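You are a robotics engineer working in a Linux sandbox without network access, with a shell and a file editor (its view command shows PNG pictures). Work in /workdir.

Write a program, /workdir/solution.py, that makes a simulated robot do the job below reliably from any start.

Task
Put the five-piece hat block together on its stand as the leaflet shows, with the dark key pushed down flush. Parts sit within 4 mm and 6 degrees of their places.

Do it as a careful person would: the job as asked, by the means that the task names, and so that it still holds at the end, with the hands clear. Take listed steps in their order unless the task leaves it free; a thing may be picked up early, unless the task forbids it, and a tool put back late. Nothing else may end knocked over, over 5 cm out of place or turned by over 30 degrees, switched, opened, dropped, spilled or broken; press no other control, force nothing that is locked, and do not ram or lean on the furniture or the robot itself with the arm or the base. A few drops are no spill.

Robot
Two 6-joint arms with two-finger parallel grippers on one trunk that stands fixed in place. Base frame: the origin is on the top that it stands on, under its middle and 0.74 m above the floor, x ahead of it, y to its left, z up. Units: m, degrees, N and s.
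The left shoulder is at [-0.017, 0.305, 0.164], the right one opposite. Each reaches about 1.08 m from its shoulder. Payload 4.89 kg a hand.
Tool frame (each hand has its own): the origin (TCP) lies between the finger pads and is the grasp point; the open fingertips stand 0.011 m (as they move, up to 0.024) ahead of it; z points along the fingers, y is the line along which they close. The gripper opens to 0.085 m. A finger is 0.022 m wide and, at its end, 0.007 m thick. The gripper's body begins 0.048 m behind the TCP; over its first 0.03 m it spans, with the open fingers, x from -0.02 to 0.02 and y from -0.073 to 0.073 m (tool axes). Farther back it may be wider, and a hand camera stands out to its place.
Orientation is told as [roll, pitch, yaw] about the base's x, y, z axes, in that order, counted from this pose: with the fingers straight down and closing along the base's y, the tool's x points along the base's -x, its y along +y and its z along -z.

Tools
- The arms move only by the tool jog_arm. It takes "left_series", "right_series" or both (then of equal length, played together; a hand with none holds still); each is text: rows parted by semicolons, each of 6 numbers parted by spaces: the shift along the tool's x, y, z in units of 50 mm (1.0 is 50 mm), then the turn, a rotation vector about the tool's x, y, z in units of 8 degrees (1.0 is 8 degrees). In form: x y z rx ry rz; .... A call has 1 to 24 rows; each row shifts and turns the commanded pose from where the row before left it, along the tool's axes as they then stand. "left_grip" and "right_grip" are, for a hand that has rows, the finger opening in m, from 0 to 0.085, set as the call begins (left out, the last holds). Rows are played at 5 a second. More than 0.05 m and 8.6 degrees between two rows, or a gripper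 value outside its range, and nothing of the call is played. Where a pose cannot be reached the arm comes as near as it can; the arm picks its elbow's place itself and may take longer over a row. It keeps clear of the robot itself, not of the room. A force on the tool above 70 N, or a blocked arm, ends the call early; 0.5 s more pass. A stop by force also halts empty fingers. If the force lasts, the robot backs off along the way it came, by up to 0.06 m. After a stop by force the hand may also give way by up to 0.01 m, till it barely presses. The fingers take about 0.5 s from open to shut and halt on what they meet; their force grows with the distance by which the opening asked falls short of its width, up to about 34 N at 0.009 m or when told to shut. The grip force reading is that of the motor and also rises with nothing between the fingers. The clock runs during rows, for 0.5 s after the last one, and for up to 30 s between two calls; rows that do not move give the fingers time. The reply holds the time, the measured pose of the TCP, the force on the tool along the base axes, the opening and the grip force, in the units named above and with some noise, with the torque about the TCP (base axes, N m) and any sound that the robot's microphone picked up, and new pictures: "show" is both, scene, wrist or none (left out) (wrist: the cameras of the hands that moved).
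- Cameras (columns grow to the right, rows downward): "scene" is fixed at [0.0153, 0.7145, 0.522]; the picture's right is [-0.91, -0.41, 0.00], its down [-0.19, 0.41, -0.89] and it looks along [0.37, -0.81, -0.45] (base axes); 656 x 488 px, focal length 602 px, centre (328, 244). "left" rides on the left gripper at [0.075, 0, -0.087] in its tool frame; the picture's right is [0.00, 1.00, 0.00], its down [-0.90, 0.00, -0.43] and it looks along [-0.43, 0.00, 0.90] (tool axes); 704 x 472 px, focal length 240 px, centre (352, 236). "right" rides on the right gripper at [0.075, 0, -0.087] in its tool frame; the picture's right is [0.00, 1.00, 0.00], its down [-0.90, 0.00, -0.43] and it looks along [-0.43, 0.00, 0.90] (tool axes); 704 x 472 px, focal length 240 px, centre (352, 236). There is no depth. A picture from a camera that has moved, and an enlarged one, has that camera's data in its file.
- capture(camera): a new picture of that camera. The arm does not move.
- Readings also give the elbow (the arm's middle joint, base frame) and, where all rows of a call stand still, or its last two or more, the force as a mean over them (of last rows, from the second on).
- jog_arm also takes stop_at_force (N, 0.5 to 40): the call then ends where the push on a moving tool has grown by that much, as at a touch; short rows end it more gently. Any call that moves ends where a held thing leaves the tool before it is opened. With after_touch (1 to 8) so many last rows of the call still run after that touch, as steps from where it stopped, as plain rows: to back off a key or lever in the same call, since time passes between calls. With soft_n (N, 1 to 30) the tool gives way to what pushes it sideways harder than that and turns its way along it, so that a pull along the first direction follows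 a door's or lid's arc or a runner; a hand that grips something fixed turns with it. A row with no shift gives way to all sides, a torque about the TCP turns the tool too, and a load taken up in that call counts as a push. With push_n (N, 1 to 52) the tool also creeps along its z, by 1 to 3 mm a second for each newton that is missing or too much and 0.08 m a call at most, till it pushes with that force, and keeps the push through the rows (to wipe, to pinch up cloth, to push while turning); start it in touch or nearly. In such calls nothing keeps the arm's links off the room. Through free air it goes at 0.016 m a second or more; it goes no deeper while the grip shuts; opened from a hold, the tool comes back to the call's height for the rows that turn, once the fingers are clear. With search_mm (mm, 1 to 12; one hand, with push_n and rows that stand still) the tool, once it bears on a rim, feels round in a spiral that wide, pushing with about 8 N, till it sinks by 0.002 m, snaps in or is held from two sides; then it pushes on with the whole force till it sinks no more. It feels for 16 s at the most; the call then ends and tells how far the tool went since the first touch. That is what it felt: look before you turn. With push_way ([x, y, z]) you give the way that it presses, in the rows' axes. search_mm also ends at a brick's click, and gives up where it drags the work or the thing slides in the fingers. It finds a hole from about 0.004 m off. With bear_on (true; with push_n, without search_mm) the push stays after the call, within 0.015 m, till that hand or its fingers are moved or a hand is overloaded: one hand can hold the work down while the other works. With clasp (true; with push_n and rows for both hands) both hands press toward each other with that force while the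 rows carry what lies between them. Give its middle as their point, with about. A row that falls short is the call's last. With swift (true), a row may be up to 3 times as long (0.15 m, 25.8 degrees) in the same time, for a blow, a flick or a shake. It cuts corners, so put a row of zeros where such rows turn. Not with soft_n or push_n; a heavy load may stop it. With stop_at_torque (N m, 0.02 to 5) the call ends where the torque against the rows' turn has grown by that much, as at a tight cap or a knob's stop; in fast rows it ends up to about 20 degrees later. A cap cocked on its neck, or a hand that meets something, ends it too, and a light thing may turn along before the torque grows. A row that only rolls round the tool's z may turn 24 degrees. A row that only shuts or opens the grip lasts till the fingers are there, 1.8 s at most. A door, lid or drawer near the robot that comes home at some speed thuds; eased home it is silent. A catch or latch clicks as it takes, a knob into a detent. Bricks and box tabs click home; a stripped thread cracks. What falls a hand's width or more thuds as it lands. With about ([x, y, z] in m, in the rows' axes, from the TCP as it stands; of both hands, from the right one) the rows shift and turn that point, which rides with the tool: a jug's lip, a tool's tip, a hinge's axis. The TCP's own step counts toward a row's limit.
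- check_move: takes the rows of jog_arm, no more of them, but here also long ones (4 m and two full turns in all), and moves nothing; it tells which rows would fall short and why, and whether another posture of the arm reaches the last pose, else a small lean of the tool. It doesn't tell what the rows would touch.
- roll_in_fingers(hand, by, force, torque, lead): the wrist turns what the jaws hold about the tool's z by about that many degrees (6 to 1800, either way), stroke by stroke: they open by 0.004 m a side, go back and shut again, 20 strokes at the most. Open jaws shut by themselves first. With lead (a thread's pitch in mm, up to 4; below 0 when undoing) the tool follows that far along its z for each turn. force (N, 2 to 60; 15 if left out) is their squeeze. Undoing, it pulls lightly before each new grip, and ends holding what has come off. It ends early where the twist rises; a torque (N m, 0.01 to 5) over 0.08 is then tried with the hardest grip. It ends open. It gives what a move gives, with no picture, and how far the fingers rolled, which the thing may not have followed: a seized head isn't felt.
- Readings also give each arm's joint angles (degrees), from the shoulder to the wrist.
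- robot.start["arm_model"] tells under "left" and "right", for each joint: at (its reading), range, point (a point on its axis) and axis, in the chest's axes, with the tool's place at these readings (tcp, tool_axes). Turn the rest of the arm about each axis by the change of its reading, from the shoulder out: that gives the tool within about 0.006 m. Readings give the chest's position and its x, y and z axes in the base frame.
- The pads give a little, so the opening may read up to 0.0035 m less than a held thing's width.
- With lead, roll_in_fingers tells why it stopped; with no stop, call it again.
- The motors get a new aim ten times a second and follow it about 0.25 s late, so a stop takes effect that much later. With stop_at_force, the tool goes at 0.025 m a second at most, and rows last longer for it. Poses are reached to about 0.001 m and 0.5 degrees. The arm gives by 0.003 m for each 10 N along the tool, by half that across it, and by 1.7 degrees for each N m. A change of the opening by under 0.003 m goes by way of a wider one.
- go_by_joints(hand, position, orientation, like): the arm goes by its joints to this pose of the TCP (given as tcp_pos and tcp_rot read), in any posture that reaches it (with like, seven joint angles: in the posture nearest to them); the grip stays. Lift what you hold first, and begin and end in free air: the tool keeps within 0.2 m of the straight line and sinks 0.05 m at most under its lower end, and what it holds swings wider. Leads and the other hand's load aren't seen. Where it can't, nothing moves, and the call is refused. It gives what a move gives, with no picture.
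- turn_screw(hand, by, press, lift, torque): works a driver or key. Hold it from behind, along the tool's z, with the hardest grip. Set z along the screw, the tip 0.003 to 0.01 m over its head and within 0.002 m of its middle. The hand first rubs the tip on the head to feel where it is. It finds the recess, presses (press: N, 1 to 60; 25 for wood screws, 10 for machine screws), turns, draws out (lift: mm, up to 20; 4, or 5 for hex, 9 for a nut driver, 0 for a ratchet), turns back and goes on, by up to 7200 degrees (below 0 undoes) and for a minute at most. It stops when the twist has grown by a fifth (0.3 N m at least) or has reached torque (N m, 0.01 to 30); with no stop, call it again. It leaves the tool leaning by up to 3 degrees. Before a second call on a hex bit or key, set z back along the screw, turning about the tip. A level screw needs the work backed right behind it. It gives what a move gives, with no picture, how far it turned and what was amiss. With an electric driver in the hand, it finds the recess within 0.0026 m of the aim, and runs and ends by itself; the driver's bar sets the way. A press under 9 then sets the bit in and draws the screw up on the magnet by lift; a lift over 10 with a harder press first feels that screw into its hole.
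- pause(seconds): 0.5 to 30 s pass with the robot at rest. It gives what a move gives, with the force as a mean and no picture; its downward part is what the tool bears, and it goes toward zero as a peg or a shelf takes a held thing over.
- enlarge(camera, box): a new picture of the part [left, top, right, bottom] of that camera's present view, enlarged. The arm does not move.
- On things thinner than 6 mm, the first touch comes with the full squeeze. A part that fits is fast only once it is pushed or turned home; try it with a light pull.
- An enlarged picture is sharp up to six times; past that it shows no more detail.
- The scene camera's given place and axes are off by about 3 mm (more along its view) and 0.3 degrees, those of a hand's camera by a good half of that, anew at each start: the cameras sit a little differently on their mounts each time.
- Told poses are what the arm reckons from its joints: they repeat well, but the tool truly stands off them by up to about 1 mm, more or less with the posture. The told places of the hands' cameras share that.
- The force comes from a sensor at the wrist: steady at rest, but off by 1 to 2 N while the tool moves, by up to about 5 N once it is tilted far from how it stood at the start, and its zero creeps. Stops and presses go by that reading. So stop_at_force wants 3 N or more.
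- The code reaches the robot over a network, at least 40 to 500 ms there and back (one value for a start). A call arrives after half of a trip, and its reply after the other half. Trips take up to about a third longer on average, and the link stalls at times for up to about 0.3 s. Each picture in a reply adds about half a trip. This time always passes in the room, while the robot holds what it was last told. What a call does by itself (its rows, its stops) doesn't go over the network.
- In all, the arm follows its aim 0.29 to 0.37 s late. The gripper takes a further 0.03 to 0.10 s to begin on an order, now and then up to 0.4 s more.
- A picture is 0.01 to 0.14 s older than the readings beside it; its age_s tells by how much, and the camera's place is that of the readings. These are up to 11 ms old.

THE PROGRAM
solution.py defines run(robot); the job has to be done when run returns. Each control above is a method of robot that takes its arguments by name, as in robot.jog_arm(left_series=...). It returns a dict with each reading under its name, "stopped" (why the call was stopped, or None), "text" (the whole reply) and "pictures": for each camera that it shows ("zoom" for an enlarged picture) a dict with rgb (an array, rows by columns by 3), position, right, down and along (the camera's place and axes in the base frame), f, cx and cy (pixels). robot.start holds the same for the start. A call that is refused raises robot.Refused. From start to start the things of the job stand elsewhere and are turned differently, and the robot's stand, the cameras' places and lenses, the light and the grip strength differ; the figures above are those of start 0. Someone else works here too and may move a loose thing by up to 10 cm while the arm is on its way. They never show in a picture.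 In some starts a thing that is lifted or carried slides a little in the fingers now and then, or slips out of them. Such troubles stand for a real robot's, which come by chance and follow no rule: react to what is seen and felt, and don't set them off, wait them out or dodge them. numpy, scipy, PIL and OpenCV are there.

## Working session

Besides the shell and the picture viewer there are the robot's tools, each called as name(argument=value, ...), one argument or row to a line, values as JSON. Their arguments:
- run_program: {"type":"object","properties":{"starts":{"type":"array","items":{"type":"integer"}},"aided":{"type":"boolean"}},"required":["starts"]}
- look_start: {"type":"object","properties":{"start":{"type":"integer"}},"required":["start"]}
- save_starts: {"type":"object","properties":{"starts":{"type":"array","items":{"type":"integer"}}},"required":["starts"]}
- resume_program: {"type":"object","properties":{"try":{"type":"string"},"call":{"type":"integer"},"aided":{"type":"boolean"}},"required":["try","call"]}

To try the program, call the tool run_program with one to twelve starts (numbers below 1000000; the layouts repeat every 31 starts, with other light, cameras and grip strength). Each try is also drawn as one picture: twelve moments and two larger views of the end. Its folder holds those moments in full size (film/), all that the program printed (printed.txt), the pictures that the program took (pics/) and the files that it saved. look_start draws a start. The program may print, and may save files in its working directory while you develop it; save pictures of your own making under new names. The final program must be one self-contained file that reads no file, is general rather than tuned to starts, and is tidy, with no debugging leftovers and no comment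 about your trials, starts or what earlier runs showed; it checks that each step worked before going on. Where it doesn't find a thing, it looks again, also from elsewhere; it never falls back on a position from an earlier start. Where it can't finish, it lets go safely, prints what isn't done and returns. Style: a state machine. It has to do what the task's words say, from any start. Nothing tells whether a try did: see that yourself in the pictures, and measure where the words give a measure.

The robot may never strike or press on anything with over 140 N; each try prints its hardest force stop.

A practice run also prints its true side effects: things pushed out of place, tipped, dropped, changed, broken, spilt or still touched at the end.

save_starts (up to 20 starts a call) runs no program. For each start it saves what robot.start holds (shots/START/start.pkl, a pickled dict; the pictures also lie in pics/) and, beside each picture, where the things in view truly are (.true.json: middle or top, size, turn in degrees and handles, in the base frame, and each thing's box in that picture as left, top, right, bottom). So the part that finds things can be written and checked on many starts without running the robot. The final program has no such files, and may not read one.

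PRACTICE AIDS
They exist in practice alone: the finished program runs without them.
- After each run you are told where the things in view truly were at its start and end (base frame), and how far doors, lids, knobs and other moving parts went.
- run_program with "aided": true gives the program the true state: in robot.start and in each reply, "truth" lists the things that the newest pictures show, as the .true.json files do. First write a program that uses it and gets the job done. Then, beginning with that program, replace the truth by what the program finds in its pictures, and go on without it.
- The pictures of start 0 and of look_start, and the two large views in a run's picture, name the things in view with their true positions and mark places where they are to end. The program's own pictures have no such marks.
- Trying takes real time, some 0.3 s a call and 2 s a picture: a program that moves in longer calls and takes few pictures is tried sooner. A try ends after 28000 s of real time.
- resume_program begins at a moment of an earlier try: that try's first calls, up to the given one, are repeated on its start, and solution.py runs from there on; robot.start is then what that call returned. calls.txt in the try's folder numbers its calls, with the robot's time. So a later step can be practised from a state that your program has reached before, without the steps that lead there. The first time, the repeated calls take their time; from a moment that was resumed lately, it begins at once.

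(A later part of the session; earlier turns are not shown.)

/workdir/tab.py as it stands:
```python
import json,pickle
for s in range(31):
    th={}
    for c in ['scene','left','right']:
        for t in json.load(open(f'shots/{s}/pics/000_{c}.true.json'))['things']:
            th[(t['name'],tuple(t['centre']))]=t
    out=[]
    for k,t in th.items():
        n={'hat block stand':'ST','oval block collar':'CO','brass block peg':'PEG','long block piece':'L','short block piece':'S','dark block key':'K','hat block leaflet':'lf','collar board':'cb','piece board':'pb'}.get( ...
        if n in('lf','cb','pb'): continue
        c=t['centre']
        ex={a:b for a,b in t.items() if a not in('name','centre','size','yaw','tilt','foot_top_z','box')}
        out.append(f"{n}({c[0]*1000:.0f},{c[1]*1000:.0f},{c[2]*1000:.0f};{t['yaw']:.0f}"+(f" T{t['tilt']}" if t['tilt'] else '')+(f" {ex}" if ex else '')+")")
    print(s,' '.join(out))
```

```bash
cd /workdir && cat src/h_job.py; cat dev/log.py; cat build.py; cat lg.sh; cat t2.py; cat fake.py
```

```text
# ---------------------------------------------------------------------------------------------
# The job
# ---------------------------------------------------------------------------------------------

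class Job:
    """The state machine. Each state is a method that returns the next state, or None at the end."""

    def __init__(self, robot):
        self.robot, self.cell = robot, Cell(robot)
        self.parts = [Part(shape) for shape in (PEG, COLLAR, SHORT, SHORT, LONG, LONG, KEY)]
        peg, collar, *pieces, key = self.parts
        self.leaflet, self.stand = Part(LEAFLET), Part(STAND)
        self.cell.things = [self.leaflet, self.stand, *pieces[2:], Part(PIECE_BOARD), Part(COLLAR_BOARD), collar, *pieces[:2], key, peg]
        self.transfer = None
        self.setbacks = 0

    def run(self):
        state = self.find
        while state:
            try:
                state = state()
            except (Setback, self.robot.Refused) as why:
                print(f"Setback: {why}")
                self.setbacks += 1
                state = self.recover if self.setbacks < 20 else None

    # -- Looking ------------------------------------------------------------------------------

    @property
    def known(self):
        return [thing for thing in self.cell.things if thing.pose is not None]

    @property
    def seated(self):
        return [part for part in self.parts if part.seat is not None]

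    def look(self, arms, spots, distance, earlier, keep_base=False, around=None):
        """A new view of the spots by whichever arm gets the best one, as a list of one or none."""
        offers = [(*self.cell.viewpoint(arm, spots, distance, earlier, keep_base), arm) for arm in arms]
        route, _, arm = max(offers, key=lambda offer: offer[1])
        if route is None:
            return []
        arm.travel(route)
        arm.rest(1)
        return [self.cell.picture(arm, around)]

    def look_closely(self, arm, part, count):
        views, corners = [], apply(part.pose, part.shape.skin)
        around = np.vstack([corners + 0.012 * way for way in (*np.eye(3), *-np.eye(3))])
        for _ in range(count):
            views += self.look([arm], corners[::len(corners) // 12 + 1], 0.14 + 1.2 * part.shape.radius, views, around=around)
        return views

    def measure(self, freedom, views, **options):
        """Fit things to the views; what is on the stand goes along with it."""
        quality = fit(freedom, views, self.known, **options)
        for part in self.seated:
            if part in freedom:
                part.seat = inverse(self.stand.pose) @ part.pose
            part.pose = self.stand.pose @ part.seat
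        return quality

    def find(self):
        """Look from more and more sides until every thing that has no known place is found."""
        cell, views = self.cell, []
        table = np.mgrid[0:0.66:0.05, -0.5:0.51:0.05, 0.04:0.05].reshape(3, -1).T
        table = table[np.hypot(table[:, 0] - SHOULDER[0], np.abs(table[:, 1]) + SHOULDER[1]) > 0.12]
        for attempt in range(5):
            missing = [thing for thing in cell.things if thing.pose is None]
            if not missing:
                break
            cell.ceiling = 0.28 if self.leaflet.pose is None else 0.14
            for arm in cell.arms:
                self.rise(arm, cell.ceiling + 0.05)
            spots = table
            if attempt < 2 and all(thing.last_seen is not None for thing in missing):
                spots = table[cdist(table[:, :2], [thing.last_seen[:2] for thing in missing]).min(1) < 0.17 + 0.1 * attempt]
            for _ in range(4 if views or spots is not table else 9):
                views += self.look(cell.arms, spots, 0.42 if spots is table and not attempt else 0.33, views, keep_base=attempt < 2)
            for thing in missing:
                thing.pose = Search(views, self.known).best(thing.shape, spots.min(0) - 0.05, spots.max(0) + 0.05)
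        if any(thing.pose is None for thing in (self.leaflet, self.stand, *self.parts)):
            raise Setback("not everything could be found")
        cell.ceiling = 0.0
        return self.choose

    def rise(self, arm, height):
        """Lift the hand straight up till all of it is above the height."""
        hand = carried_balls(arm.pose, hand_balls(arm.width))[0]
        lift = height - (hand[:, 2] - hand[:, 3]).min()
        if lift > 0.005:
            arm.line(shift(z=lift) @ arm.pose, step=0.035)

    # -- One part after the other -------------------------------------------------------------

    def seats_for(self, part):
        """The free seats for the part, as (pose, pose on the stand)."""
        if part.shape is PEG:
            seats = [turn("z", heading) for heading in range(0, 360, 30)]
        elif part.shape in (COLLAR, KEY):
            seats = [shift(z=RIM if part.shape is COLLAR else PLATEAU)]
        else:
            taken = [other.seat for other in self.seated if other.shape is part.shape]
            seats = [shift(z=PLATEAU) @ side for side in (np.eye(4), HALF_TURN) if all(gap(side, seat)[1] > 90 for seat in taken)]
        return [(self.stand.pose @ seat, seat) for seat in seats]

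    def arms_for(self, part):
        return self.cell.arms if part.centre[1] > 0.03 else self.cell.arms[::-1]

    def choose(self):
        """Pick the leaflet's next part, look at it closely and plan its transfer."""
        loose = [part for part in self.parts if part.seat is None]
        if not loose:
            return self.finish
        due = sorted((part for part in loose if part.shape is loose[0].shape), key=lambda part: tilt_of(part.pose))
        for choice in range(2):
            for part in due:
                arm = self.arms_for(part)[choice]
                self.cell.park(self.cell.other(arm))
                if not self.inspect(arm, part):
                    return self.find
                self.transfer = (plan_transfer(self.cell, arm, part, self.seats_for(part))
                                 or plan_transfer(self.cell, arm, part, free_spots(self.cell, part, 24)))
                if self.transfer:
                    return self.take
        raise Setback(f"no way to take the {due[0].shape.name}")

    def inspect(self, arm, part):
        """Measure a loose part from close by. False if it is no longer there."""
        views = self.look_closely(arm, part, 2 if tilt_of(part.pose) < 20 else 3)
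        if not views:
            return True
        share, length = self.measure({part: (FREE,)}, views)[part]
        if share < 0.33:
            print(f"The {part.shape.name} is not where it was.")
            part.lose()
            return False
        if part.shape is PEG:
            part.pose = part.pose @ turn("z", np.degrees(np.arctan2(part.pose[2, 1], part.pose[2, 0])))
        return True

    def take(self):
        """Go to the part, see that it is still there, grip it and lift it."""
        cell, transfer = self.cell, self.transfer
        arm, part = transfer.arm, transfer.part
        arm.rest(3, grip=transfer.opening)
        cell.go(arm, transfer.hover)
        arm.rest(1)
        before = part.pose
        view = cell.picture(arm, apply(part.pose, part.shape.corners))
        share, length = self.measure({part: (KNOWN,)}, [view], reaches=(4, 3, 2, 1.5, 1, 0.7, 0.5))[part]
        if share < 0.28:
            print(f"The {part.shape.name} has been moved.")
            part.lose()
            return self.find
        pick = transfer.pick
        stopped = arm.line(pick, step=0.006, stop_at_force=6)
        if stopped and gap(arm.pose, pick)[0] > 0.005:
            raise Setback(f"the fingers met something on the way to the {part.shape.name}")
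        arm.settle(arm.pose @ shift(z=-0.002) if stopped else pick)
        arm.rest(1, grip=transfer.thickness + 0.004)
        arm.rest(3, grip=0)
        if not -0.005 < arm.width - transfer.thickness < 0.004:
            raise Setback(f"the fingers did not get the {part.shape.name}")
        part.pose, part.seat = part.pose @ transfer.twin, None
        arm.load, arm.grasp = part, inverse(arm.pose) @ pick @ transfer.grasp
        lifted = cell.backed_off(arm, arm.pose, UP, (0.045, 0.08, 0.13, 0.17), slack=0.02)
        if arm.line(shift(z=0.045) @ arm.pose if lifted is None else lifted, step=0.012):
            raise Setback(f"the {part.shape.name} did not come up")
        return self.carry

    def holds(self):
        return self.transfer.arm.width > self.transfer.thickness - 0.007

    def carry(self):
        arm = self.transfer.arm
        if self.holds():
            self.cell.go(arm, self.transfer.entry(arm.grasp)[0])
        if not self.holds():
            raise Setback(f"the {self.transfer.part.shape.name} slipped out")
        return self.put

    def aim(self):
        """See, in one picture, how the part sits in the fingers and where its goal is."""
        transfer = self.transfer
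        arm, part = transfer.arm, transfer.part
        arm.rest(1)
        around = apply(part.pose, part.shape.corners)
        freedom = {part: (IN_FINGERS, arm.pose)}
        if transfer.seat is not None:
            freedom[self.stand] = (FLAT,)
            around = np.vstack([around, apply(self.stand.pose, STAND.corners)])
        quality = self.measure(freedom, [self.cell.picture(arm, around)], reaches=(6, 5, 4, 3, 2, 1.5, 1, 0.7, 0.5, 0.5))
        arm.grasp = inverse(arm.pose) @ part.pose
        if transfer.seat is not None:
            transfer.goal = self.stand.pose @ transfer.seat
        return quality

    def put(self):
        """Aim the part, lower it by touch and let go."""
        transfer = self.transfer
        arm, part = transfer.arm, transfer.part
        self.aim()
        for attempt in range(3):
            if arm.line(transfer.entry(arm.grasp)[1], step=0.006, stop_at_force=6) or not self.holds():
                raise Setback(f"the {part.shape.name} met something above its place")
            self.aim()
            for pose in transfer.entry(arm.grasp)[1:]:
                arm.line(pose, step=0.004, stop_at_force=8)
                arm.settle(pose)
            left = 0.04 if part.shape is KEY and transfer.seat is not None else -0.003
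            arm.line(shift(z=transfer.goal[2, 3] + left - part.pose[2, 3]) @ arm.pose, step=0.002, stop_at_force=6, soft_n=4)
            short = part.pose[2, 3] - transfer.goal[2, 3]
            if short < (0.014 if part.shape is PEG else max(left, 0) + 0.003):
                return self.release
            arm.line(shift(z=transfer.entry(arm.grasp)[1][2, 3] - arm.pose[2, 3]) @ arm.pose, step=0.008)
        raise Setback(f"the {part.shape.name} would not go in")

    def let_go(self, arm, thickness):
        arm.rest(3, grip=thickness + 0.012)
        arm.load = arm.grasp = None
        away = self.cell.backed_off(arm, arm.pose, -arm.pose[:3, 2], (0.07, 0.1, 0.14))
        arm.line(arm.pose @ shift(z=-0.07) if away is None else away, step=0.015)

    def release(self):
        transfer = self.transfer
        arm, part = transfer.arm, transfer.part
        self.let_go(arm, transfer.thickness)
        part.pose = shift(z=transfer.goal[2, 3] - part.pose[2, 3]) @ part.pose
        if transfer.seat is None:
            return self.choose
        part.seat = inverse(self.stand.pose) @ part.pose
        return self.press if part.shape is KEY else self.check

    def press(self):
        """Push the key down with the shut fingers."""
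        arm = self.transfer.arm
        arm.rest(3, grip=0)
        top = self.transfer.goal[2, 3] + KEY.height
        down = pose_of((*self.transfer.goal[:2, 3], top + fingertip(0) + 0.05)) @ turn("z", heading_of(arm.pose) + 180) @ FINGERS_DOWN
        arm.line(down)
        arm.line(shift(z=-0.054) @ down, step=0.004, stop_at_force=8)
        arm.rest(10, push_n=30)
        arm.line(down)
        return self.check

    def check(self):
        arm = self.transfer.arm
        arm.rest(3, grip=WIDE_OPEN)
        views = self.look_closely(arm, self.stand, 2)
        self.measure({self.stand: (FLAT,), **{part: (KNOWN,) for part in self.seated}}, views, reaches=(3, 2, 1.5, 1, 0.7, 0.5, 0.5))
        return self.choose

    def recover(self):
        return None

    def finish(self):
        for arm in self.cell.arms:
            self.cell.park(arm)
        return None


def run(robot):
    Job(robot).run()
# ---- dev logging
import pickle,time,functools
LOG=[]; FITS=[]; T0=time.time()
def _wrap(owner,name,after,before=None):
    f=getattr(owner,name) if not isinstance(owner,dict) else owner[name]
    @functools.wraps(f)
    def g(*a,**k):
        b=before(*a,**k) if before else None
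        r=f(*a,**k); after(r,b,*a,**k); return r
    owner.__setitem__(name,g) if isinstance(owner,dict) else setattr(owner,name,g)
def _v(r,b,self,picture,balls): self.index=len(LOG); LOG.append((dict(picture),balls))
_wrap(View,'__init__',_v)
def P(T):
    e=Rotation.from_matrix(T[:3,:3]).as_euler('xyz',degrees=True)
    return '(%.1f %.1f %.1f|%.1f %.1f %.1f)'%(*(T[:3,3]*1000),*e)
OUT=open('log.txt','w')
def say(*a): print(*a,file=OUT,flush=True)
QUIET=[0]
def _fb(freedom,views,others=(),**k): return [p.pose for p in freedom],[(o.shape.name,o.pose) for o in others if o not in freedom]
def _f(r,b,freedom,views,others=(),**k):
    if QUIET[0]: return
    FITS.append(dict(views=[v.index for v in views],parts=[(p.shape.name,s,p.pose,freedom[p]) for p,s in zip(freedom,b[0])],others=b[1],k=k))
    say('  fit#%d'%(len(FITS)-1),[v.index for v in views])
    for p,s in zip(freedom,b[0]):
        d=twist_between(s,p.pose,p.shape.centre)
        say('     %-6s q%.2f/%.2f'%(p.shape.name[:6],*r[p]),P(p.pose),'c',(p.centre*1000).round(1),'d',(d[:3]*1000).round(1),np.degrees(d[3:]).round(1))
_wrap(globals(),'fit',_f,_fb)
def _sb(*a,**k): QUIET[0]=1; return time.process_time()
def _s(r,b,self,shape,*a):
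    QUIET[0]=0; say('  search',shape.name,len(self.views),None if r is None else (P(r),(apply(r,shape.centre)*1000).round()),'%.1fs'%(time.process_time()-b))
_wrap(Search,'best',_s,_sb)
def _p(r,b,self,poses,grip=None,**o):
    if r or o or grip is not None: say('    play',self.hand,len(poses),o,'' if grip is None else 'grip %.3f'%grip,'->',r,'tcp',(self.pose[:3,3]*1000).round(1),'miss',((self.pose[:3,3]-poses[-1][:3,3])*1000).round(1),'F',self.force,'w',self.width)
_wrap(Arm,'play',_p)
def _pl(r,b,cell,arm,part,goals): say('  plan',arm.hand,part.shape.name,len(goals),None if r is None else ('seat' if r.seat is not None else 'spot',P(r.pick),P(r.goal),'cost %.1f'%r.cost,r.opening),'%.1fs'%(time.process_time()-b))
_wrap(globals(),'plan_transfer',_pl,lambda *a:time.process_time())
def _rd(r,b,self,reply):
    if reply.get('sound'): say('    sound',reply['sound'])
_wrap(Arm,'read',_rd)
for _n in [n for n in 'find choose take carry put release press check recover finish tip_up'.split() if hasattr(Job,n)]:
    _wrap(Job,_n,lambda *a,**k:None,lambda self,_n=_n:say('== %s  real %.0fs cpu %.0fs'%(_n,time.time()-T0,time.process_time())))
_run=run
def run(robot):
    try: _run(robot)
    finally:
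        for p,b in LOG: p['rgb']=cv2.imencode('.png',p['rgb'])[1]
        pickle.dump((LOG,FITS),open('views.pkl','wb'))
import sys,glob
# build.py [dev files...] -> solution.py ; lib.py always holds the plain concatenation
src=''.join(open(f).read() for f in sorted(glob.glob('/workdir/src/*.py')))
open('/workdir/lib.py','w').write(src)
if sys.argv[1:]!=['lib']:
    open('/workdir/solution.py','w').write(src+''.join('\n\n'+open(f).read() for f in sys.argv[1:]))
#!/bin/bash
sed -e 's/stopped in row \([0-9]*\) ([a-z]* hand): the force on the tool changed by as much as was asked; the commanded pose now lies on the row.s line, as far along as the tool got/TOUCH@\1/' -e "s/'stop_at_force'/saf/" -e 's/ c \[[^]]*\]//' -e 's/  */ /g' runs/$1/log.txt
# planning check with true poses
import sys,time
from ds import *
import fake
for s in map(int,sys.argv[1:]) if sys.argv[1:] else range(31):
    job=Job(fake.Fake(s)); cell=job.cell; T=truth_parts(s)
    for th in cell.things:
        m=[p for p in T if p.shape is th.shape]
        if m: th.pose=m[0].pose; T.remove(m[0])
    if job.leaflet.pose is None: job.leaflet.pose=shift(0.6,0.06)
    for arm in cell.arms: job.rise(arm,0.33)
    cell.ceiling=0; out=[]; t=time.time()
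    for shape in (PEG,COLLAR,SHORT,SHORT,LONG,LONG,KEY):
        due=[p for p in job.parts if p.shape is shape and p.seat is None and p.pose is not None]; tr=None
        for rep in range(2):
          tr=None
          for choice in range(2):
            for part in due:
                arm=job.arms_for(part)[choice]; cell.park(cell.other(arm))
                tr=plan_transfer(cell,arm,part,job.seats_for(part)) or plan_transfer(cell,arm,part,free_spots(cell,part,24))
                if tr: break
            if tr: break
          if not tr: break
          out.append('%s:%s%s%.0f'%(shape.name[:3],arm.hand[0],'' if tr.seat is not None else '*',tr.cost))
          try:
            arm.rest(1,grip=tr.opening); cell.go(arm,tr.hover); part.pose=part.pose@tr.twin; 
            keep=part.pose; part.pose=None; cell.go(arm,tr.entry(tr.grasp)[0]@shift(z=-0.02))
          except Setback as e: out.append('(%s)'%e)
          part.pose=tr.goal; part.seat=tr.seat
          if tr.seat is not None: break
        if due and not tr:
            out.append(shape.name[:3]+':FAIL'); part=due[0]; part.pose,part.seat=job.seats_for(part)[0]
    print(s,' '.join(out),'%.0fs'%(time.time()-t),flush=True)
"""kinematic stand-in for the robot, for checking plans offline"""
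import pickle,json,numpy as np,lib
from lib import *
class Refused(Exception): pass
class Fake:
    Refused=Refused
    def __init__(s,n):
        s.start=pickle.load(open(f'/workdir/shots/{n}/start.pkl','rb')); s.r=dict(s.start); s.calls=0
        s.T={h:pose_of(s.r[h+'_tcp_pos'])@turn('xyz',*s.r[h+'_tcp_rot'])@FINGERS_DOWN for h in HANDS}
    def jog_arm(s,**k):
        s.calls+=1
        for h in HANDS:
            if h+'_series' in k:
                rows=[np.array(r.split(),float) for r in k[h+'_series'].split(';')]; assert 1<=len(rows)<=24
                for r in rows:
                    assert np.linalg.norm(r[:3])<=1 and np.linalg.norm(r[3:])*8<=8.6,r
                    s.T[h]=s.T[h]@pose_of(r[:3]*.05,Rotation.from_rotvec(r[3:]*8,degrees=True).as_matrix())
                s.r[h+'_tcp_pos']=s.T[h][:3,3]; s.r[h+'_tcp_rot']=Rotation.from_matrix((s.T[h]@inverse(FINGERS_DOWN))[:3,:3]).as_euler('xyz',degrees=True)
                s.r[h+'_joint angles']=np.insert(Kinematics(h).joints(s.T[h])[0],2,0)
                if h+'_grip' in k: s.r[h+'_width']=k[h+'_grip']
        return dict(s.r)
    def capture(s,camera):
        p=dict(s.start['pictures'][camera]); C=s.T[camera]@CAMERA
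        p['right'],p['down'],p['along'],p['position']=C[:3].T
        return {'pictures':{camera:p}}
    def enlarge(s,camera,box):
        return {'pictures':{'zoom':s.capture(camera)['pictures'][camera]}}
```

```bash
cd /workdir && python3 tab.py; cat ds.py; cat sf.py; cat mont.py; ls runs; ls runs/009_start19; ./lg.sh 009_start19 | head -150
```

```text
0 ST(287,-42,15;-90) CO(300,235,20;-90) PEG(315,99,24;69) L(210,-470,63;-150) S(384,-403,63;32) L(322,-250,63;83) S(176,-260,63;34) K(281,-340,63;-97)
1 ST(345,60,15;-90) CO(289,331,20;-42) PEG(468,203,24;151) L(416,-331,63;5) S(201,-320,63;-53) L(325,-137,63;-105) S(315,-298,63;-27)
2 ST(352,64,15;-92) CO(360,396,20;-89) PEG(362,219,32;166) L(335,-336,63;88) S(372,-253,63;104) L(237,-144,63;90) S(432,-113,63;-2) K(97,32,32;174 T90) block piece board(350,-235,4;-90)
3 ST(208,60,15;94) CO(350,335,20;-90) PEG(425,175,24;53) L(405,-406,61;52 T4) S(559,-245,55;61) L(208,-299,63;143) S(160,-160,55;88) K(374,-153,63;19) block piece board(350,-235,4;-90)
4 ST(295,10,15;-90) CO(252,316,20;-7) PEG(178,170,32;-120) L(365,-419,63;-132) S(92,-115,55;45) L(399,-259,63;-83) S(12,-217,55;171) K(195,-323,63;-113) block piece board(300,-285,4;-90)
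5 ST(345,-2,15;-86) CO(307,327,20;41) PEG(474,149,24;62) L(373,-448,61;-12 T5) S(465,-399,63;-172) L(400,-262,63;-101) S(140,-194,55;-18) K(217,-321,63;37) block piece board(350,-285,4;-90)
6 ST(295,110,15;-90) CO(281,376,20;-86) PEG(281,376,32;-86) L(174,-206,63;168) S(482,-239,55;-98) L(346,-416,29;-175 T90) S(301,-196,63;152) K(106,-20,55;151) block piece board(300,-185,4;-90)
7 ST(352,53,15;-91) CO(350,335,20;-90) PEG(342,197,24;128) L(474,-250,63;75) S(339,-233,63;-152) L(380,-140,63;90) S(230,-151,63;-93) K(230,-243,40;-55 T90) block piece board(350,-235,4;-90)
8 ST(339,-2,15;-90) CO(302,319,20;156) PEG(406,141,24;53) L(328,-480,59;-62 T7) S(544,-322,22;-81 T90) L(198,-180,63;-103) S(153,-280,59;62 T9) K(286,-301,63;40) block piece board(326,-305,4;-92)
9 ST(356,44,15;-90) CO(345,336,20;-93) PEG(303,189,8;-3 T90) L(326,-406,60;-31 T5) S(575,-268,55;-101) L(380,-140,63;90) S(148,-87,55;-120) K(384,-247,63;-91) block piece board(350,-235,4;-90)
10 ST(341,73,15;-88) CO(321,342,20;-89) L(280,-342,63;78) S(444,-214,63;-49) L(345,-135,63;95) S(159,-244,60;75 T11) K(180,-127,63;13) block piece board(324,-232,4;-85)
11 ST(345,60,15;-90) CO(350,335,20;-90) PEG(275,202,24;-126) L(324,-341,63;54) S(466,-213,63;-24) L(354,-128,63;93) S(196,-217,63;-150) K(142,-116,58;32 T10) block piece board(329,-224,4;-87)
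12 ST(327,51,15;-90) CO(350,335,20;-90) PEG(317,201,24;-127) L(341,-395,62;38 T4) S(144,-152,55;-130) L(384,-139,63;90) S(457,-232,63;52) K(173,-273,55;65) block piece board(359,-233,4;-90)
13 ST(279,6,15;-95) CO(276,278,20;-96) PEG(276,278,32;-96) L(373,-449,61;55 T5) S(391,-223,63;-126) L(297,-253,63;-7) S(210,-352,63;162) block piece board(300,-285,4;-90)
14 ST(301,99,15;-91) CO(290,392,20;-91) PEG(350,249,24;-120) L(398,-367,58;-78 T7) S(511,-203,22;-89 T90) L(202,-76,63;-99) S(41,-175,55;4) K(273,-409,27;-75 T90) block piece board(300,-185,4;-90)
15 ST(337,53,15;-101) CO(350,385,20;-96) PEG(290,216,32;146) L(337,-380,63;57) S(588,-220,55;-98) L(325,-160,63;95) S(124,-249,22;-3 T90) K(384,-255,63;116) block piece board(332,-252,4;-92)
16 ST(244,63,15;-91) CO(292,398,20;-170) PEG(418,169,24;-160) L(340,-399,61;137 T4) S(415,-228,63;-156) L(330,-140,63;90) S(20,-160,55;42) K(334,-242,63;-79) block piece board(300,-235,4;-90)
17 ST(338,64,15;-90) CO(320,373,20;-161) PEG(270,204,24;5) L(287,-404,61;164 T4) S(622,-214,55;-151) L(330,-148,63;50) S(192,-124,63;-7) K(450,-335,63;-8) block piece board(322,-238,4;-93)
18 ST(324,-33,15;-92) CO(322,232,20;-95) PEG(322,232,32;-95) L(308,-466,63;-171) S(218,-269,63;-89) L(320,-199,63;90) S(464,-407,63;-164) K(388,-310,63;153) block piece board(350,-335,4;-90)
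19 ST(315,62,15;-93) CO(337,336,20;-96) PEG(337,336,32;-96) L(331,-368,63;77) S(247,-244,63;104) L(371,-139,63;92) S(123,-158,55;-112) K(221,-153,63;-98) block piece board(344,-235,4;-88)
20 ST(358,62,15;-88) CO(327,343,20;-97) PEG(349,196,17;160 T64) L(303,-370,63;-65) S(457,-347,63;-6) L(273,-115,63;98) S(455,-224,63;-65) K(333,-221,63;157) block piece board(343,-238,4;-91)
21 ST(276,110,15;-88) CO(300,385,20;-90) PEG(224,252,24;-140) L(280,-234,63;-175) S(305,-397,55;-158) L(334,-66,63;86) S(163,-201,63;-36) K(568,-190,55;67) block piece board(304,-156,4;-93)
22 ST(290,68,15;-93) CO(295,340,20;-89) PEG(230,193,8;-20 T90) L(362,-389,62;-16 T5) S(512,-216,55;84) L(330,-140,63;90) S(62,-173,55;-89) K(186,-108,63;-161)
23 ST(270,50,15;85) CO(334,322,20;-89) PEG(334,322,32;-89) L(359,-352,63;-74) S(450,-235,63;-90) L(380,-140,63;90) S(188,-332,61;109 T13) K(225,-163,63;-85) block piece board(350,-235,4;-90)
24 ST(345,10,15;-90) CO(319,346,20;160) PEG(292,143,8;171 T90) L(384,-364,63;-1) S(563,-299,55;171) L(362,-173,63;89) S(302,-287,63;-78) K(194,-182,63;-117) block piece board(330,-267,4;-91)
25 ST(295,3,15;-97) CO(300,285,20;-90) PEG(300,285,32;-90) L(360,-467,60;-161 T4) S(227,-285,63;10) L(330,-190,63;90) S(191,-194,63;139) K(300,-285,63;-90)
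26 ST(332,52,15;-90) CO(350,335,20;-90) PEG(436,195,24;96) L(259,-313,63;-73) S(306,-197,63;-43) L(516,-334,63;83) S(123,-158,55;-168) K(397,-156,63;57) block piece board(390,-229,4;-86)
27 ST(319,59,15;-83) CO(350,335,20;-90) PEG(350,335,32;-90) L(395,-398,61;-1 T4) S(138,-105,22;68 T90) L(380,-140,63;90) S(370,-240,63;-36) K(149,-290,32;-95 T90) block piece board(350,-235,4;-90)
28 ST(289,54,15;4) CO(333,336,20;-86) PEG(333,336,32;-86) L(344,-442,55;93) S(213,-325,63;-53) L(371,-151,63;87) S(203,-238,63;-44) K(546,-217,55;57) block piece board(335,-244,4;-93)
29 ST(345,-40,15;-90) CO(350,235,20;-90) PEG(327,104,24;-149) L(385,-502,59;-139 T5) S(646,-287,55;68) L(366,-216,63;91) S(206,-234,63;-6) K(338,-312,63;-89) block piece board(338,-312,4;-89)
30 ST(295,60,15;-90) CO(263,363,20;-79) PEG(237,202,24;29) L(329,-393,62;175 T4) S(57,-127,55;10) L(411,-227,63;-82) S(221,-200,63;-167) K(164,-107,63;126) block piece board(300,-235,4;-90)
"""survey datasets and truth"""
import pickle,json,glob,re,os,numpy as np,cv2
import lib
from lib import *
NAMES={'hat block stand':'stand','oval block collar':'collar','brass block peg':'peg','long block piece':'long piece','short block piece':'short piece','dark block key':'key','hat block leaflet':'leaflet','collar board':'collar board','block piece board':'piece board'}
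EXTRA={1:[('key',None)],10:[('peg',None)],13:[('key',None)]}
def truth(s):
    th={}
    for c in ['scene','left','right']:
        for t in json.load(open(f'/workdir/shots/{s%31}/pics/000_{c}.true.json'))['things']:
            th[(t['name'],tuple(t['centre']))]=t
    return [dict(t,name=NAMES.get(t['name'],t['name'])) for t in th.values()]
SHAPES={x.name:x for x in (PEG,COLLAR,SHORT,LONG,KEY,STAND,LEAFLET,PIECE_BOARD,COLLAR_BOARD)}
_C={}
def data(run):
    if run not in _C:
        L=pickle.load(open(f'/workdir/runs/{run}/views.pkl','rb')); _C.clear(); _C[run]=L if isinstance(L,tuple) else (L,[])
    return _C[run]
def views(run,which=None):
    L=data(run)[0]; out=[]
    for k in (range(len(L)) if which is None else which):
        p=dict(L[k][0])
        if p['rgb'].ndim<3: p['rgb']=cv2.imdecode(p['rgb'],1)
        out.append(View(p,L[k][1]))
    return out
def getfit(run,k,after=True):
    f=data(run)[1][k]
    return views(run,f['views']),{Part(SHAPES[n],b if after else a):fr for n,a,b,fr in f['parts']},[Part(SHAPES[n],T) for n,T in f['others']],f['k']
def truth_parts(s):
    out=[]
    for t in truth(s):
        sh=SHAPES[t['name']]; h=t['yaw']+(-90 if sh is LONG else 90); R=turn('z',h)
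        if t['tilt']>45: R=R@(turn('x',90) if sh is not PEG else turn('y',t['tilt']))
        p=Part(sh,R); p.pose=pose_of(np.array(t['centre'])-p.centre)@R
        if sh is LEAFLET: p.pose=shift(*t['centre'][:2])@R
        if sh is COLLAR_BOARD: p.pose[2,3]=0
        out.append(p)
    return out
def draw(views,parts,out='v/m.png',cols=3,scale=0.8,crop=None):
    ims=[]
    for v in views:
        im=cv2.resize(v.rgb[:,:,::-1],None,fx=2,fy=2,interpolation=cv2.INTER_CUBIC)
        for p in parts:
            if p.pose is None: continue
            k=p.shape.edges_seen_from(apply(inverse(p.pose),v.eye)); X=apply(p.pose,p.shape.points[k]); ok=v.shows(X)
            for q in parts:
                if q is not p and q.pose is not None: ok&=~q.hides(X,v.eye)
            for u in v.project(X[ok])*2+0.5: cv2.circle(im,(int(u[0]*8),int(u[1]*8)),8,(255,255,0),-1,cv2.LINE_AA,3)
        if crop is not None:
            u=v.project(np.array([crop[:3]]))[0]*2; h=int(2*v.focal*crop[3]/np.linalg.norm(v.eye-crop[:3]))
            im=cv2.getRectSubPix(im,(int(h*3),int(h*2)),tuple(np.clip(u,0,1400).astype(float)))
        ims.append(cv2.resize(im,(int(680*scale),int(480*scale)),interpolation=cv2.INTER_AREA))
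    while len(ims)%cols: ims.append(ims[0]*0)
    cv2.imwrite(out,np.vstack([np.hstack(ims[i:i+cols]) for i in range(0,len(ims),cols)]))
# show fits: sf.py run k [k...]
import sys
from ds import *
run=sys.argv[1]; fs=[]
for k in sys.argv[2:]:
    V,fr,others,_=getfit(run,int(k))
    for i,v in enumerate(V):
        draw([v],[*fr,*others],out=f'v/f{k}_{i}.png',cols=1,scale=1); fs.append(f'v/f{k}_{i}.png')
os.system('python3 mont.py %d %s '%((3,0.85) if len(fs)>4 else (2,1))+' '.join(fs))
import sys,cv2,numpy as np,glob
# usage: mont.py cols scale files...
cols=int(sys.argv[1]); sc=float(sys.argv[2]); fs=sys.argv[3:]
ims=[]
for f in fs:
    i=cv2.imread(f); 
    c=np.zeros((488,704,3),np.uint8)
    if i.shape[0]>488 or i.shape[1]>704:
        k=min(488/i.shape[0],704/i.shape[1]); i=cv2.resize(i,None,fx=k,fy=k,interpolation=cv2.INTER_AREA)[:488,:704]
    c[:i.shape[0],:i.shape[1]]=i
    c=cv2.resize(c,None,fx=sc,fy=sc,interpolation=cv2.INTER_AREA)
    cv2.putText(c,f.split('/')[-1][:-4],(3,14),0,0.5,(0,255,255),1); ims.append(c)
while len(ims)%cols: ims.append(ims[0]*0)
cv2.imwrite('/workdir/v/m.png',np.vstack([np.hstack(ims[i:i+cols]) for i in range(0,len(ims),cols)]))
003_start6
004_start7
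005_start27
006_start27
007_start6
008_start14
008_start20
008_start4
008_start6
009_start19
009_start25
calls.txt
film
film.png
log.txt
pics
printed.txt
solution.py
views.pkl
== find real 0s cpu 1s
 search leaflet 9 ('(596.8 59.2 0.0|-0.0 -0.0 -0.1)', array([579., 59., 133.])) 1.8s
 search stand 9 ('(315.9 60.7 -0.0|-0.0 0.0 -3.8)', array([316., 61., 15.])) 1.8s
 search long piece 9 ('(372.6 -191.2 10.0|-0.0 0.3 1.6)', array([ 371., -140., 65.])) 2.4s
 search long piece 9 ('(318.0 -418.1 7.7|0.1 0.3 -13.2)', array([ 330., -369., 63.])) 2.4s
 search piece board 9 ('(342.5 -236.1 -0.1|-0.0 0.0 1.5)', array([ 342., -236., 4.])) 1.6s
 search collar board 9 ('(337.3 335.6 -0.1|0.0 0.0 -6.2)', array([337., 336., 4.])) 1.4s
 search collar 9 ('(336.8 334.7 6.6|0.9 0.3 -5.9)', array([337., 335., 19.])) 1.6s
 search short piece 9 ('(307.3 -229.7 7.9|0.4 -0.8 -166.8)', array([ 247., -244., 64.])) 2.4s
 search short piece 9 ('(64.0 -133.4 -0.1|-0.1 0.1 -22.7)', array([ 122., -158., 55.])) 2.4s
 search key 9 ('(218.7 -153.6 4.9|0.1 -0.2 171.6)', array([ 219., -154., 60.])) 1.8s
 search peg 9 None 1.4s
 search peg 13 ('(337.2 332.8 8.0|-0.5 0.5 12.0)', array([337., 333., 32.])) 2.0s
== choose real 123s cpu 31s
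 fit#0 [13, 14]
 peg q0.69/0.16 (338.4 333.8 7.3|0.1 0.1 15.7) d [ 1.2 0.7 -0.7] [ 0.7 -0.2 3.7]
 plan left peg 12 ('seat', '(338.6 333.7 65.7|179.9 -0.1 178.2)', '(315.9 60.7 -0.0|0.0 0.0 56.2)', 'cost 1.2', 0.041999999999999996) 0.4s
== take real 142s cpu 32s
 play left 3 {} grip 0.042 -> None tcp [362.1 307.8 96.2] miss [0. 0. 0.] F [-0.7 -1.6 1.4] w 0.0424
 fit#1 [15]
 peg q0.62/0.08 (337.9 333.4 7.3|0.1 -0.2 148.3) d [-0.6 -0.3 -0.1] [-0.1 0. 0.1]
 play left 12 {saf: 6} -> None tcp [338.9 333.8 66.1] miss [0.9 0.4 0.5] F [-0.1 0.2 0.3] w 0.0424
 play left 1 {} grip 0.020 -> None tcp [338.4 332.8 66.1] miss [0. 0.1 0. ] F [-0.2 0.2 0. ] w 0.0203
 play left 3 {} grip 0.000 -> None tcp [338.5 333.1 66.2] miss [0.1 0.3 0.1] F [0.5 2. 0. ] w 0.0164
== carry real 162s cpu 32s
== put real 171s cpu 32s
 fit#2 [16]
 peg q0.59/0.08 (316.0 58.2 65.1|-1.3 -0.6 56.0) d [-0.1 -1.8 -0.3] [-0.3 -1.5 -0. ]
 stand q0.79/1.25 (314.6 60.2 -0.0|-0.0 0.0 -3.6) d [-1.3 -0.4 -0. ] [0. 0. 0.2]
 play left 5 {saf: 6} -> None tcp [315.1 61.1 97.6] miss [-0.3 -0.3 0.4] F [-0.1 0.2 -0.6] w 0.0161
 fit#3 [17]
 peg q0.57/0.08 (314.3 60.1 37.9|0.1 -0.4 56.5) d [ 0. 0. -0.5] [ 0.6 -0.1 -0. ]
 stand q0.79/1.08 (314.4 60.3 -0.0|-0.0 0.0 -3.7) d [-0.2 0. -0. ] [ 0. -0. -0.1]
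 play left 1 {saf: 8} -> None tcp [315.9 62.3 97.3] miss [ 0.7 0.5 -0.4] F [-0.3 0.1 -0.6] w 0.0161
 play left 2 {saf: 8} -> None tcp [315. 61.3 92.1] miss [-0.2 -0.5 -0.6] F [-0.7 0.3 0.2] w 0.0161
 play left 18 {saf: 6, 'soft_n': 4} -> TOUCH@17 tcp [315.9 60.8 64. ] miss [ 0.8 -0.4 7.3] F [-0.3 -0.1 0.8] w 0.0161
== release real 192s cpu 32s
 play left 3 {} grip 0.028 -> None tcp [315.9 60.8 64. ] miss [0. 0. 0.] F [0. 0.5 0.2] w 0.0276
== check real 195s cpu 32s
 play left 3 {} grip 0.085 -> None tcp [318.2 61.4 133.5] miss [ 0. 0. -0.1] F [0. 0.5 0.1] w 0.085
 fit#4 [18, 19]
 stand q0.78/3.08 (315.1 60.5 -0.1|-0.0 0.0 -3.2) d [ 0.7 0.2 -0. ] [-0. 0. 0.5]
 peg q0.46/0.15 (314.3 59.4 3.5|0.2 0.3 56.2) d [-0.6 0.2 3.5] [-0. 0. -0.2]
== choose real 210s cpu 33s
 fit#5 [20, 21]
 collar q0.63/2.87 (337.4 333.6 7.5|0.2 -0.1 -6.3) d [ 0.5 -0.9 1. ] [-0.7 -0.3 -0.3]
 plan left collar 1 ('seat', '(379.4 253.1 41.7|179.8 0.1 -159.8)', '(315.1 60.5 23.9|-0.0 0.0 -3.2)', 'cost 0.8', 0.038) 0.1s
== take real 228s cpu 33s
 play left 3 {} grip 0.038 -> None tcp [290.2 267.2 172.2] miss [ 0. -0.1 0. ] F [ 0.2 -0.3 0.9] w 0.0385
 fit#6 [22]
 collar q0.66/1.06 (338.2 333.4 7.5|0.4 -0.4 -7.2) d [ 0.6 -0.3 -0.1] [ 0.2 -0.4 -0.9]
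 play left 12 {saf: 6} -> None tcp [379.1 252.2 41.3] miss [ 0.5 0.1 -0.4] F [ 0.1 -0.1 0.3] w 0.0385
 play left 1 {} grip 0.016 -> None tcp [379.2 251.9 42.3] miss [ 0. 0. -0.1] F [-0.1 -0.2 0.2] w 0.0164
 play left 3 {} grip 0.000 -> None tcp [379.2 251.8 42.2] miss [ 0. -0.1 -0.1] F [-1.1 -0.2 1.9] w 0.0125
== carry real 246s cpu 33s
== put real 252s cpu 33s
 fit#7 [23]
 collar q0.73/0.74 (314.8 60.9 73.5|-0.1 0.6 -3.5) d [ 0.2 -0.4 0.1] [-0.1 0.7 -0.1]
 stand q0.80/0.73 (315.4 62.7 -0.1|-0.0 0.0 -3.7) d [ 0.3 2.2 -0. ] [ 0. 0. -0.6]
 play left 6 {saf: 6} -> None tcp [361.2 -15.9 75.5] miss [ 0.1 -0.2 0.3] F [ 0. -0.6 -0.4] w 0.0125
 fit#8 [24]
 collar q0.74/0.73 (315.1 61.9 41.3|0.0 0.2 -3.7) d [ 0.1 -0.4 0.6] [-0.1 -0. -0.2]
 stand q0.82/0.41 (315.4 62.7 -0.1|-0.0 0.0 -3.7) d [ 0. 0. -0.] [ 0. -0. 0.]
 play left 1 {saf: 8} -> None tcp [361. -14.6 74.4] miss [-0.3 0.5 -0.1] F [-0.1 -0.3 -0.5] w 0.0125
 play left 2 {saf: 8} -> None tcp [361.5 -15. 66.7] miss [ 0.2 0.1 -0.8] F [-0.4 -0.2 -0.1] w 0.0125
 play left 6 {saf: 6, 'soft_n': 4} -> TOUCH@6 tcp [361.3 -14.5 58. ] miss [ 0.4 -0.1 2.5] F [-0.2 -0.2 0.5] w 0.0125
== release real 274s cpu 34s
 play left 3 {} grip 0.024 -> None tcp [361.4 -14.6 58. ] miss [ 0.1 -0.1 0. ] F [-0.4 0. 0.4] w 0.0237
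== check real 276s cpu 34s
 play left 3 {} grip 0.085 -> None tcp [360.5 -15.1 127.8] miss [ 0.1 0. -0.2] F [-0.2 -0.1 -0.4] w 0.085
 fit#9 [25, 26]
 stand q0.71/2.44 (315.1 60.6 -0.1|-0.0 0.0 -3.5) d [-0.3 -2.1 -0. ] [ 0. -0. 0.3]
 peg q0.57/0.14 (314.7 60.2 4.9|0.2 0.2 55.4) d [ 0.2 -1.5 1.5] [ 0.1 -0.1 -0.2]
 collar q0.63/2.58 (315.3 61.5 23.7|0.1 -0.1 -2.0) d [-0.2 -1.8 -0.2] [-0.1 -0.2 1.7]
== choose real 296s cpu 34s
 fit#10 [27, 28]
 short q0.88/0.69 (62.5 -133.0 -0.7|-0.0 0.1 -22.6) d [-1.5 0.6 -0.6] [ 0.1 -0. 0.2]
 plan right short piece 2 ('seat', '(116.2 -155.2 93.5|180.0 0.1 -22.6)', '(315.1 60.6 29.9|-0.0 0.0 -3.5)', 'cost 1.1', 0.069) 0.1s
== take real 321s cpu 35s
 play right 3 {} grip 0.069 -> None tcp [ 105. -154.5 151.2] miss [0. 0. 0.] F [ 0.9 1.1 -1. ] w 0.0692
 fit#11 [29]
 short q0.83/0.23 (62.7 -134.2 -0.5|-0.2 0.2 -22.6) d [ 0.3 -1.2 0. ] [-0.1 0.2 -0. ]
 play right 12 {saf: 6} -> None tcp [ 117.8 -155.4 93. ] miss [ 1.1 1. -0.5] F [-0.4 0.3 0.3] w 0.0692
 play right 1 {} grip 0.047 -> None tcp [ 116. -156.1 93.2] miss [0.1 0. 0. ] F [-0.2 0.5 0.4] w 0.0473
 play right 3 {} grip 0.000 -> None tcp [ 116. -156. 93.3] miss [0. 0.1 0.1] F [-0.6 0.4 0.1] w 0.0432
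== carry real 339s cpu 36s
== put real 349s cpu 36s
 fit#12 [30]
 short q0.83/0.19 (310.0 60.2 79.7|0.2 0.1 -3.3) d [ 0.4 -0.1 0.4] [ 0. -0.1 0.2]
 stand q0.80/0.95 (314.1 61.1 -0.1|-0.0 0.0 -3.3) d [-0.9 0.6 -0. ] [0. 0. 0.2]
 play right 4 {saf: 6} -> None tcp [366.1 58.9 149.9] miss [0.1 0.5 0.4] F [-0.4 0.4 -1.3] w 0.0432
 fit#13 [31]
 short q0.80/0.19 (309.8 61.6 55.9|-0.1 -0.3 -3.3) d [ 0.1 -0.1 -0.1] [-0. 0. 0.]
 stand q0.80/0.84 (314.3 61.0 -0.1|-0.0 0.0 -3.0) d [ 0.1 -0.2 -0. ] [-0. 0. 0.3]
 play right 1 {saf: 8} -> None tcp [366.2 58.8 149.4] miss [ 0.1 0.2 -0.1] F [-0.7 0.8 -1.3] w 0.0432
 play right 6 {saf: 8} -> None tcp [367.7 57.3 126.2] miss [ 0.6 -1.2 -0.3] F [ 0. 0.7 -0.5] w 0.0432
 play right 2 {saf: 8} -> None tcp [371.9 57.8 126.6] miss [ 0.5 -0.5 0.1] F [-0.9 0.6 -1.6] w 0.0432
 play right 4 {saf: 6, 'soft_n': 4} -> TOUCH@4 tcp [371.2 58.6 123.3] miss [-0.4 0.7 3.1] F [-0.9 -0.2 -0.2] w 0.0432
== release real 373s cpu 36s
 play right 3 {} grip 0.055 -> None tcp [371.2 58.6 123.3] miss [0. 0. 0.] F [-0.7 0.1 -0.6] w 0.0551
== check real 376s cpu 36s
 play right 3 {} grip 0.085 -> None tcp [371.2 58.7 193.2] miss [ 0. 0.1 -0.1] F [-0.2 0.9 -0.2] w 0.085
 fit#14 [32, 33]
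 stand q0.78/2.01 (314.3 60.9 -0.1|-0.0 0.0 -3.3) d [ 0. -0.1 -0. ] [-0. 0. -0.3]
 peg q0.51/0.07 (314.3 60.7 5.1|0.2 0.2 55.8) d [0.4 0. 0.1] [ 0. 0. -0.]
 collar q0.67/2.10 (315.2 61.6 24.0|0.2 -0.2 -1.7) d [ 0.7 -0.3 0.3] [ 0.1 -0.1 -0.2]
 short q0.85/0.52 (314.4 60.0 30.2|-0.2 0.2 -2.5) d [ 0.2 -0.5 0.2] [-0. 0. 0.3]
== choose real 390s cpu 37s
 fit#15 [34, 35]
 short q0.88/0.63 (306.5 -229.1 7.3|0.0 -0.2 -166.5) d [-1.2 -0.1 -1.2] [ 0.5 -0.4 0.3]
 plan right short piece 1 ('seat', '(250.5 -242.6 101.8|-180.0 -0.2 -166.5)', '(314.3 60.9 29.9|0.0 -0.0 176.7)', 'cost 1.3', 0.069) 0.1s
== take real 405s cpu 38s
 play right 3 {} grip 0.069 -> None tcp [ 180.5 -208.7 169. ] miss [0. 0. 0.] F [-0.9 0.1 1.1] w 0.0692
 fit#16 [36]
 short q0.87/0.23 (307.8 -227.4 7.9|-0.0 0.2 -166.4) d [0.9 1.5 0.1] [ 0.1 -0.5 0.1]
 play right 12 {saf: 6} -> None tcp [ 252.4 -240.8 102. ] miss [1.3 0.3 0.1] F [-1. 0.2 0.7] w 0.0692
 play right 1 {} grip 0.047 -> None tcp [ 251.3 -240.9 102.1] miss [0. 0. 0.] F [-0.5 0.4 0. ] w 0.0473
 play right 3 {} grip 0.000 -> None tcp [ 251.2 -240.9 102.2] miss [-0.1 0. 0.1] F [-0.8 0.5 0.2] w 0.0432
== carry real 424s cpu 38s
== put real 432s cpu 38s
 fit#17 [37]
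 short q0.76/0.19 (320.5 61.5 75.1|-0.1 0.4 176.8) d [ 0.2 0.3 -5.5] [-0.1 -0.4 -0. ]
 stand q0.74/0.86 (314.8 61.5 -0.1|-0.0 0.0 -3.9) d [ 0.5 0.6 -0. ] [-0. -0. -0.7]
 play right 4 {saf: 6} -> None tcp [262. 64.7 156.1] miss [-0.3 -0.3 0.2] F [-0.8 0.3 -0.8] w 0.0432
 fit#18 [38]
 short q0.68/0.19 (319.9 60.5 56.4|0.4 0.2 176.2) d [ 0.3 0.2 -0.1] [-0.1 -0.1 -0.1]
 stand q0.73/0.82 (314.9 61.9 -0.1|-0.0 0.0 -3.8) d [ 0.1 0.5 -0. ] [-0. -0. 0.1]
 play right 1 {saf: 8} -> None tcp [263. 65.2 155.8] miss [ 0.8 0.1 -0.2] F [-0.2 0.8 -1.3] w 0.0432
 play right 6 {saf: 8} -> None tcp [261.3 65.1 132.3] miss [ 0.1 -0. -0.7] F [ 0.1 0.5 -0.9] w 0.0432
 play right 2 {saf: 8} -> None tcp [256.9 66.3 132.9] miss [-0. 0.9 -0.1] F [ 0.3 0.1 -1.4] w 0.0432
 play right 4 {saf: 6, 'soft_n': 4} -> TOUCH@4 tcp [256.9 65.1 129.8] miss [0.2 0. 3. ] F [0.3 1.2 0.4] w 0.0432
== release real 457s cpu 38s
 play right 3 {} grip 0.055 -> None tcp [256.9 65.1 129.8] miss [0. 0. 0.] F [-0.5 1. -0.1] w 0.0551
== check real 460s cpu 38s
 play right 3 {} grip 0.085 -> None tcp [256.6 65. 199.5] miss [ 0. 0. -0.1] F [-0.7 0.6 -0.4] w 0.085
 fit#19 [39, 40]
 stand q0.80/2.10 (313.6 62.3 -0.1|-0.0 0.0 -3.9) d [-1.3 0.4 -0. ] [ 0. -0. -0.]
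 peg q0.44/0.08 (313.6 62.4 4.6|0.3 0.1 55.1) d [-1.3 0.6 -0.4] [ 0.1 0. -0.2]
 collar q0.60/1.79 (314.6 62.9 23.5|0.2 0.9 -1.7) d [-0.9 0.2 -0.5] [0.1 1.1 0.6]
 short q0.84/0.74 (313.8 61.9 30.0|0.0 -0.2 175.9) d [-0.9 0.5 0.6] [-0.1 0.4 0.1]
 short q0.78/0.71 (313.6 61.4 30.5|-0.1 0.0 -2.6) d [-1.5 0.7 0.5] [ 0.1 -0.2 0.5]
== choose real 476s cpu 39s
 fit#20 [41, 42]
 long p q0.85/1.17 (370.5 -189.7 8.0|0.1 0.2 1.5) d [-2.1 1.4 -2. ] [ 0.1 -0.1 -0.1]
 plan right long piece 2 ('seat', '(369.4 -139.8 97.1|179.9 -0.2 -178.5)', '(313.7 62.3 29.9|-0.0 0.0 -3.9)', 'cost 0.6', 0.082) 0.2s
== take real 491s cpu 40s
 play right 3 {} grip 0.082 -> None tcp [ 404.6 -138.3 187.1] miss [0. 0.1 0. ] F [ 1. 2.5 -3. ] w 0.0824
 fit#21 [43]
 long p q0.79/0.41 (372.6 -188.7 7.8|0.1 -0.1 1.6) d [ 1.8 1. -0.2] [ 0. -0.2 0.1]
 play right 12 {saf: 6} -> None tcp [ 370.9 -138.8 97.3] miss [-0.2 0. 0.5] F [-0.7 0.1 1. ] w 0.0824
```

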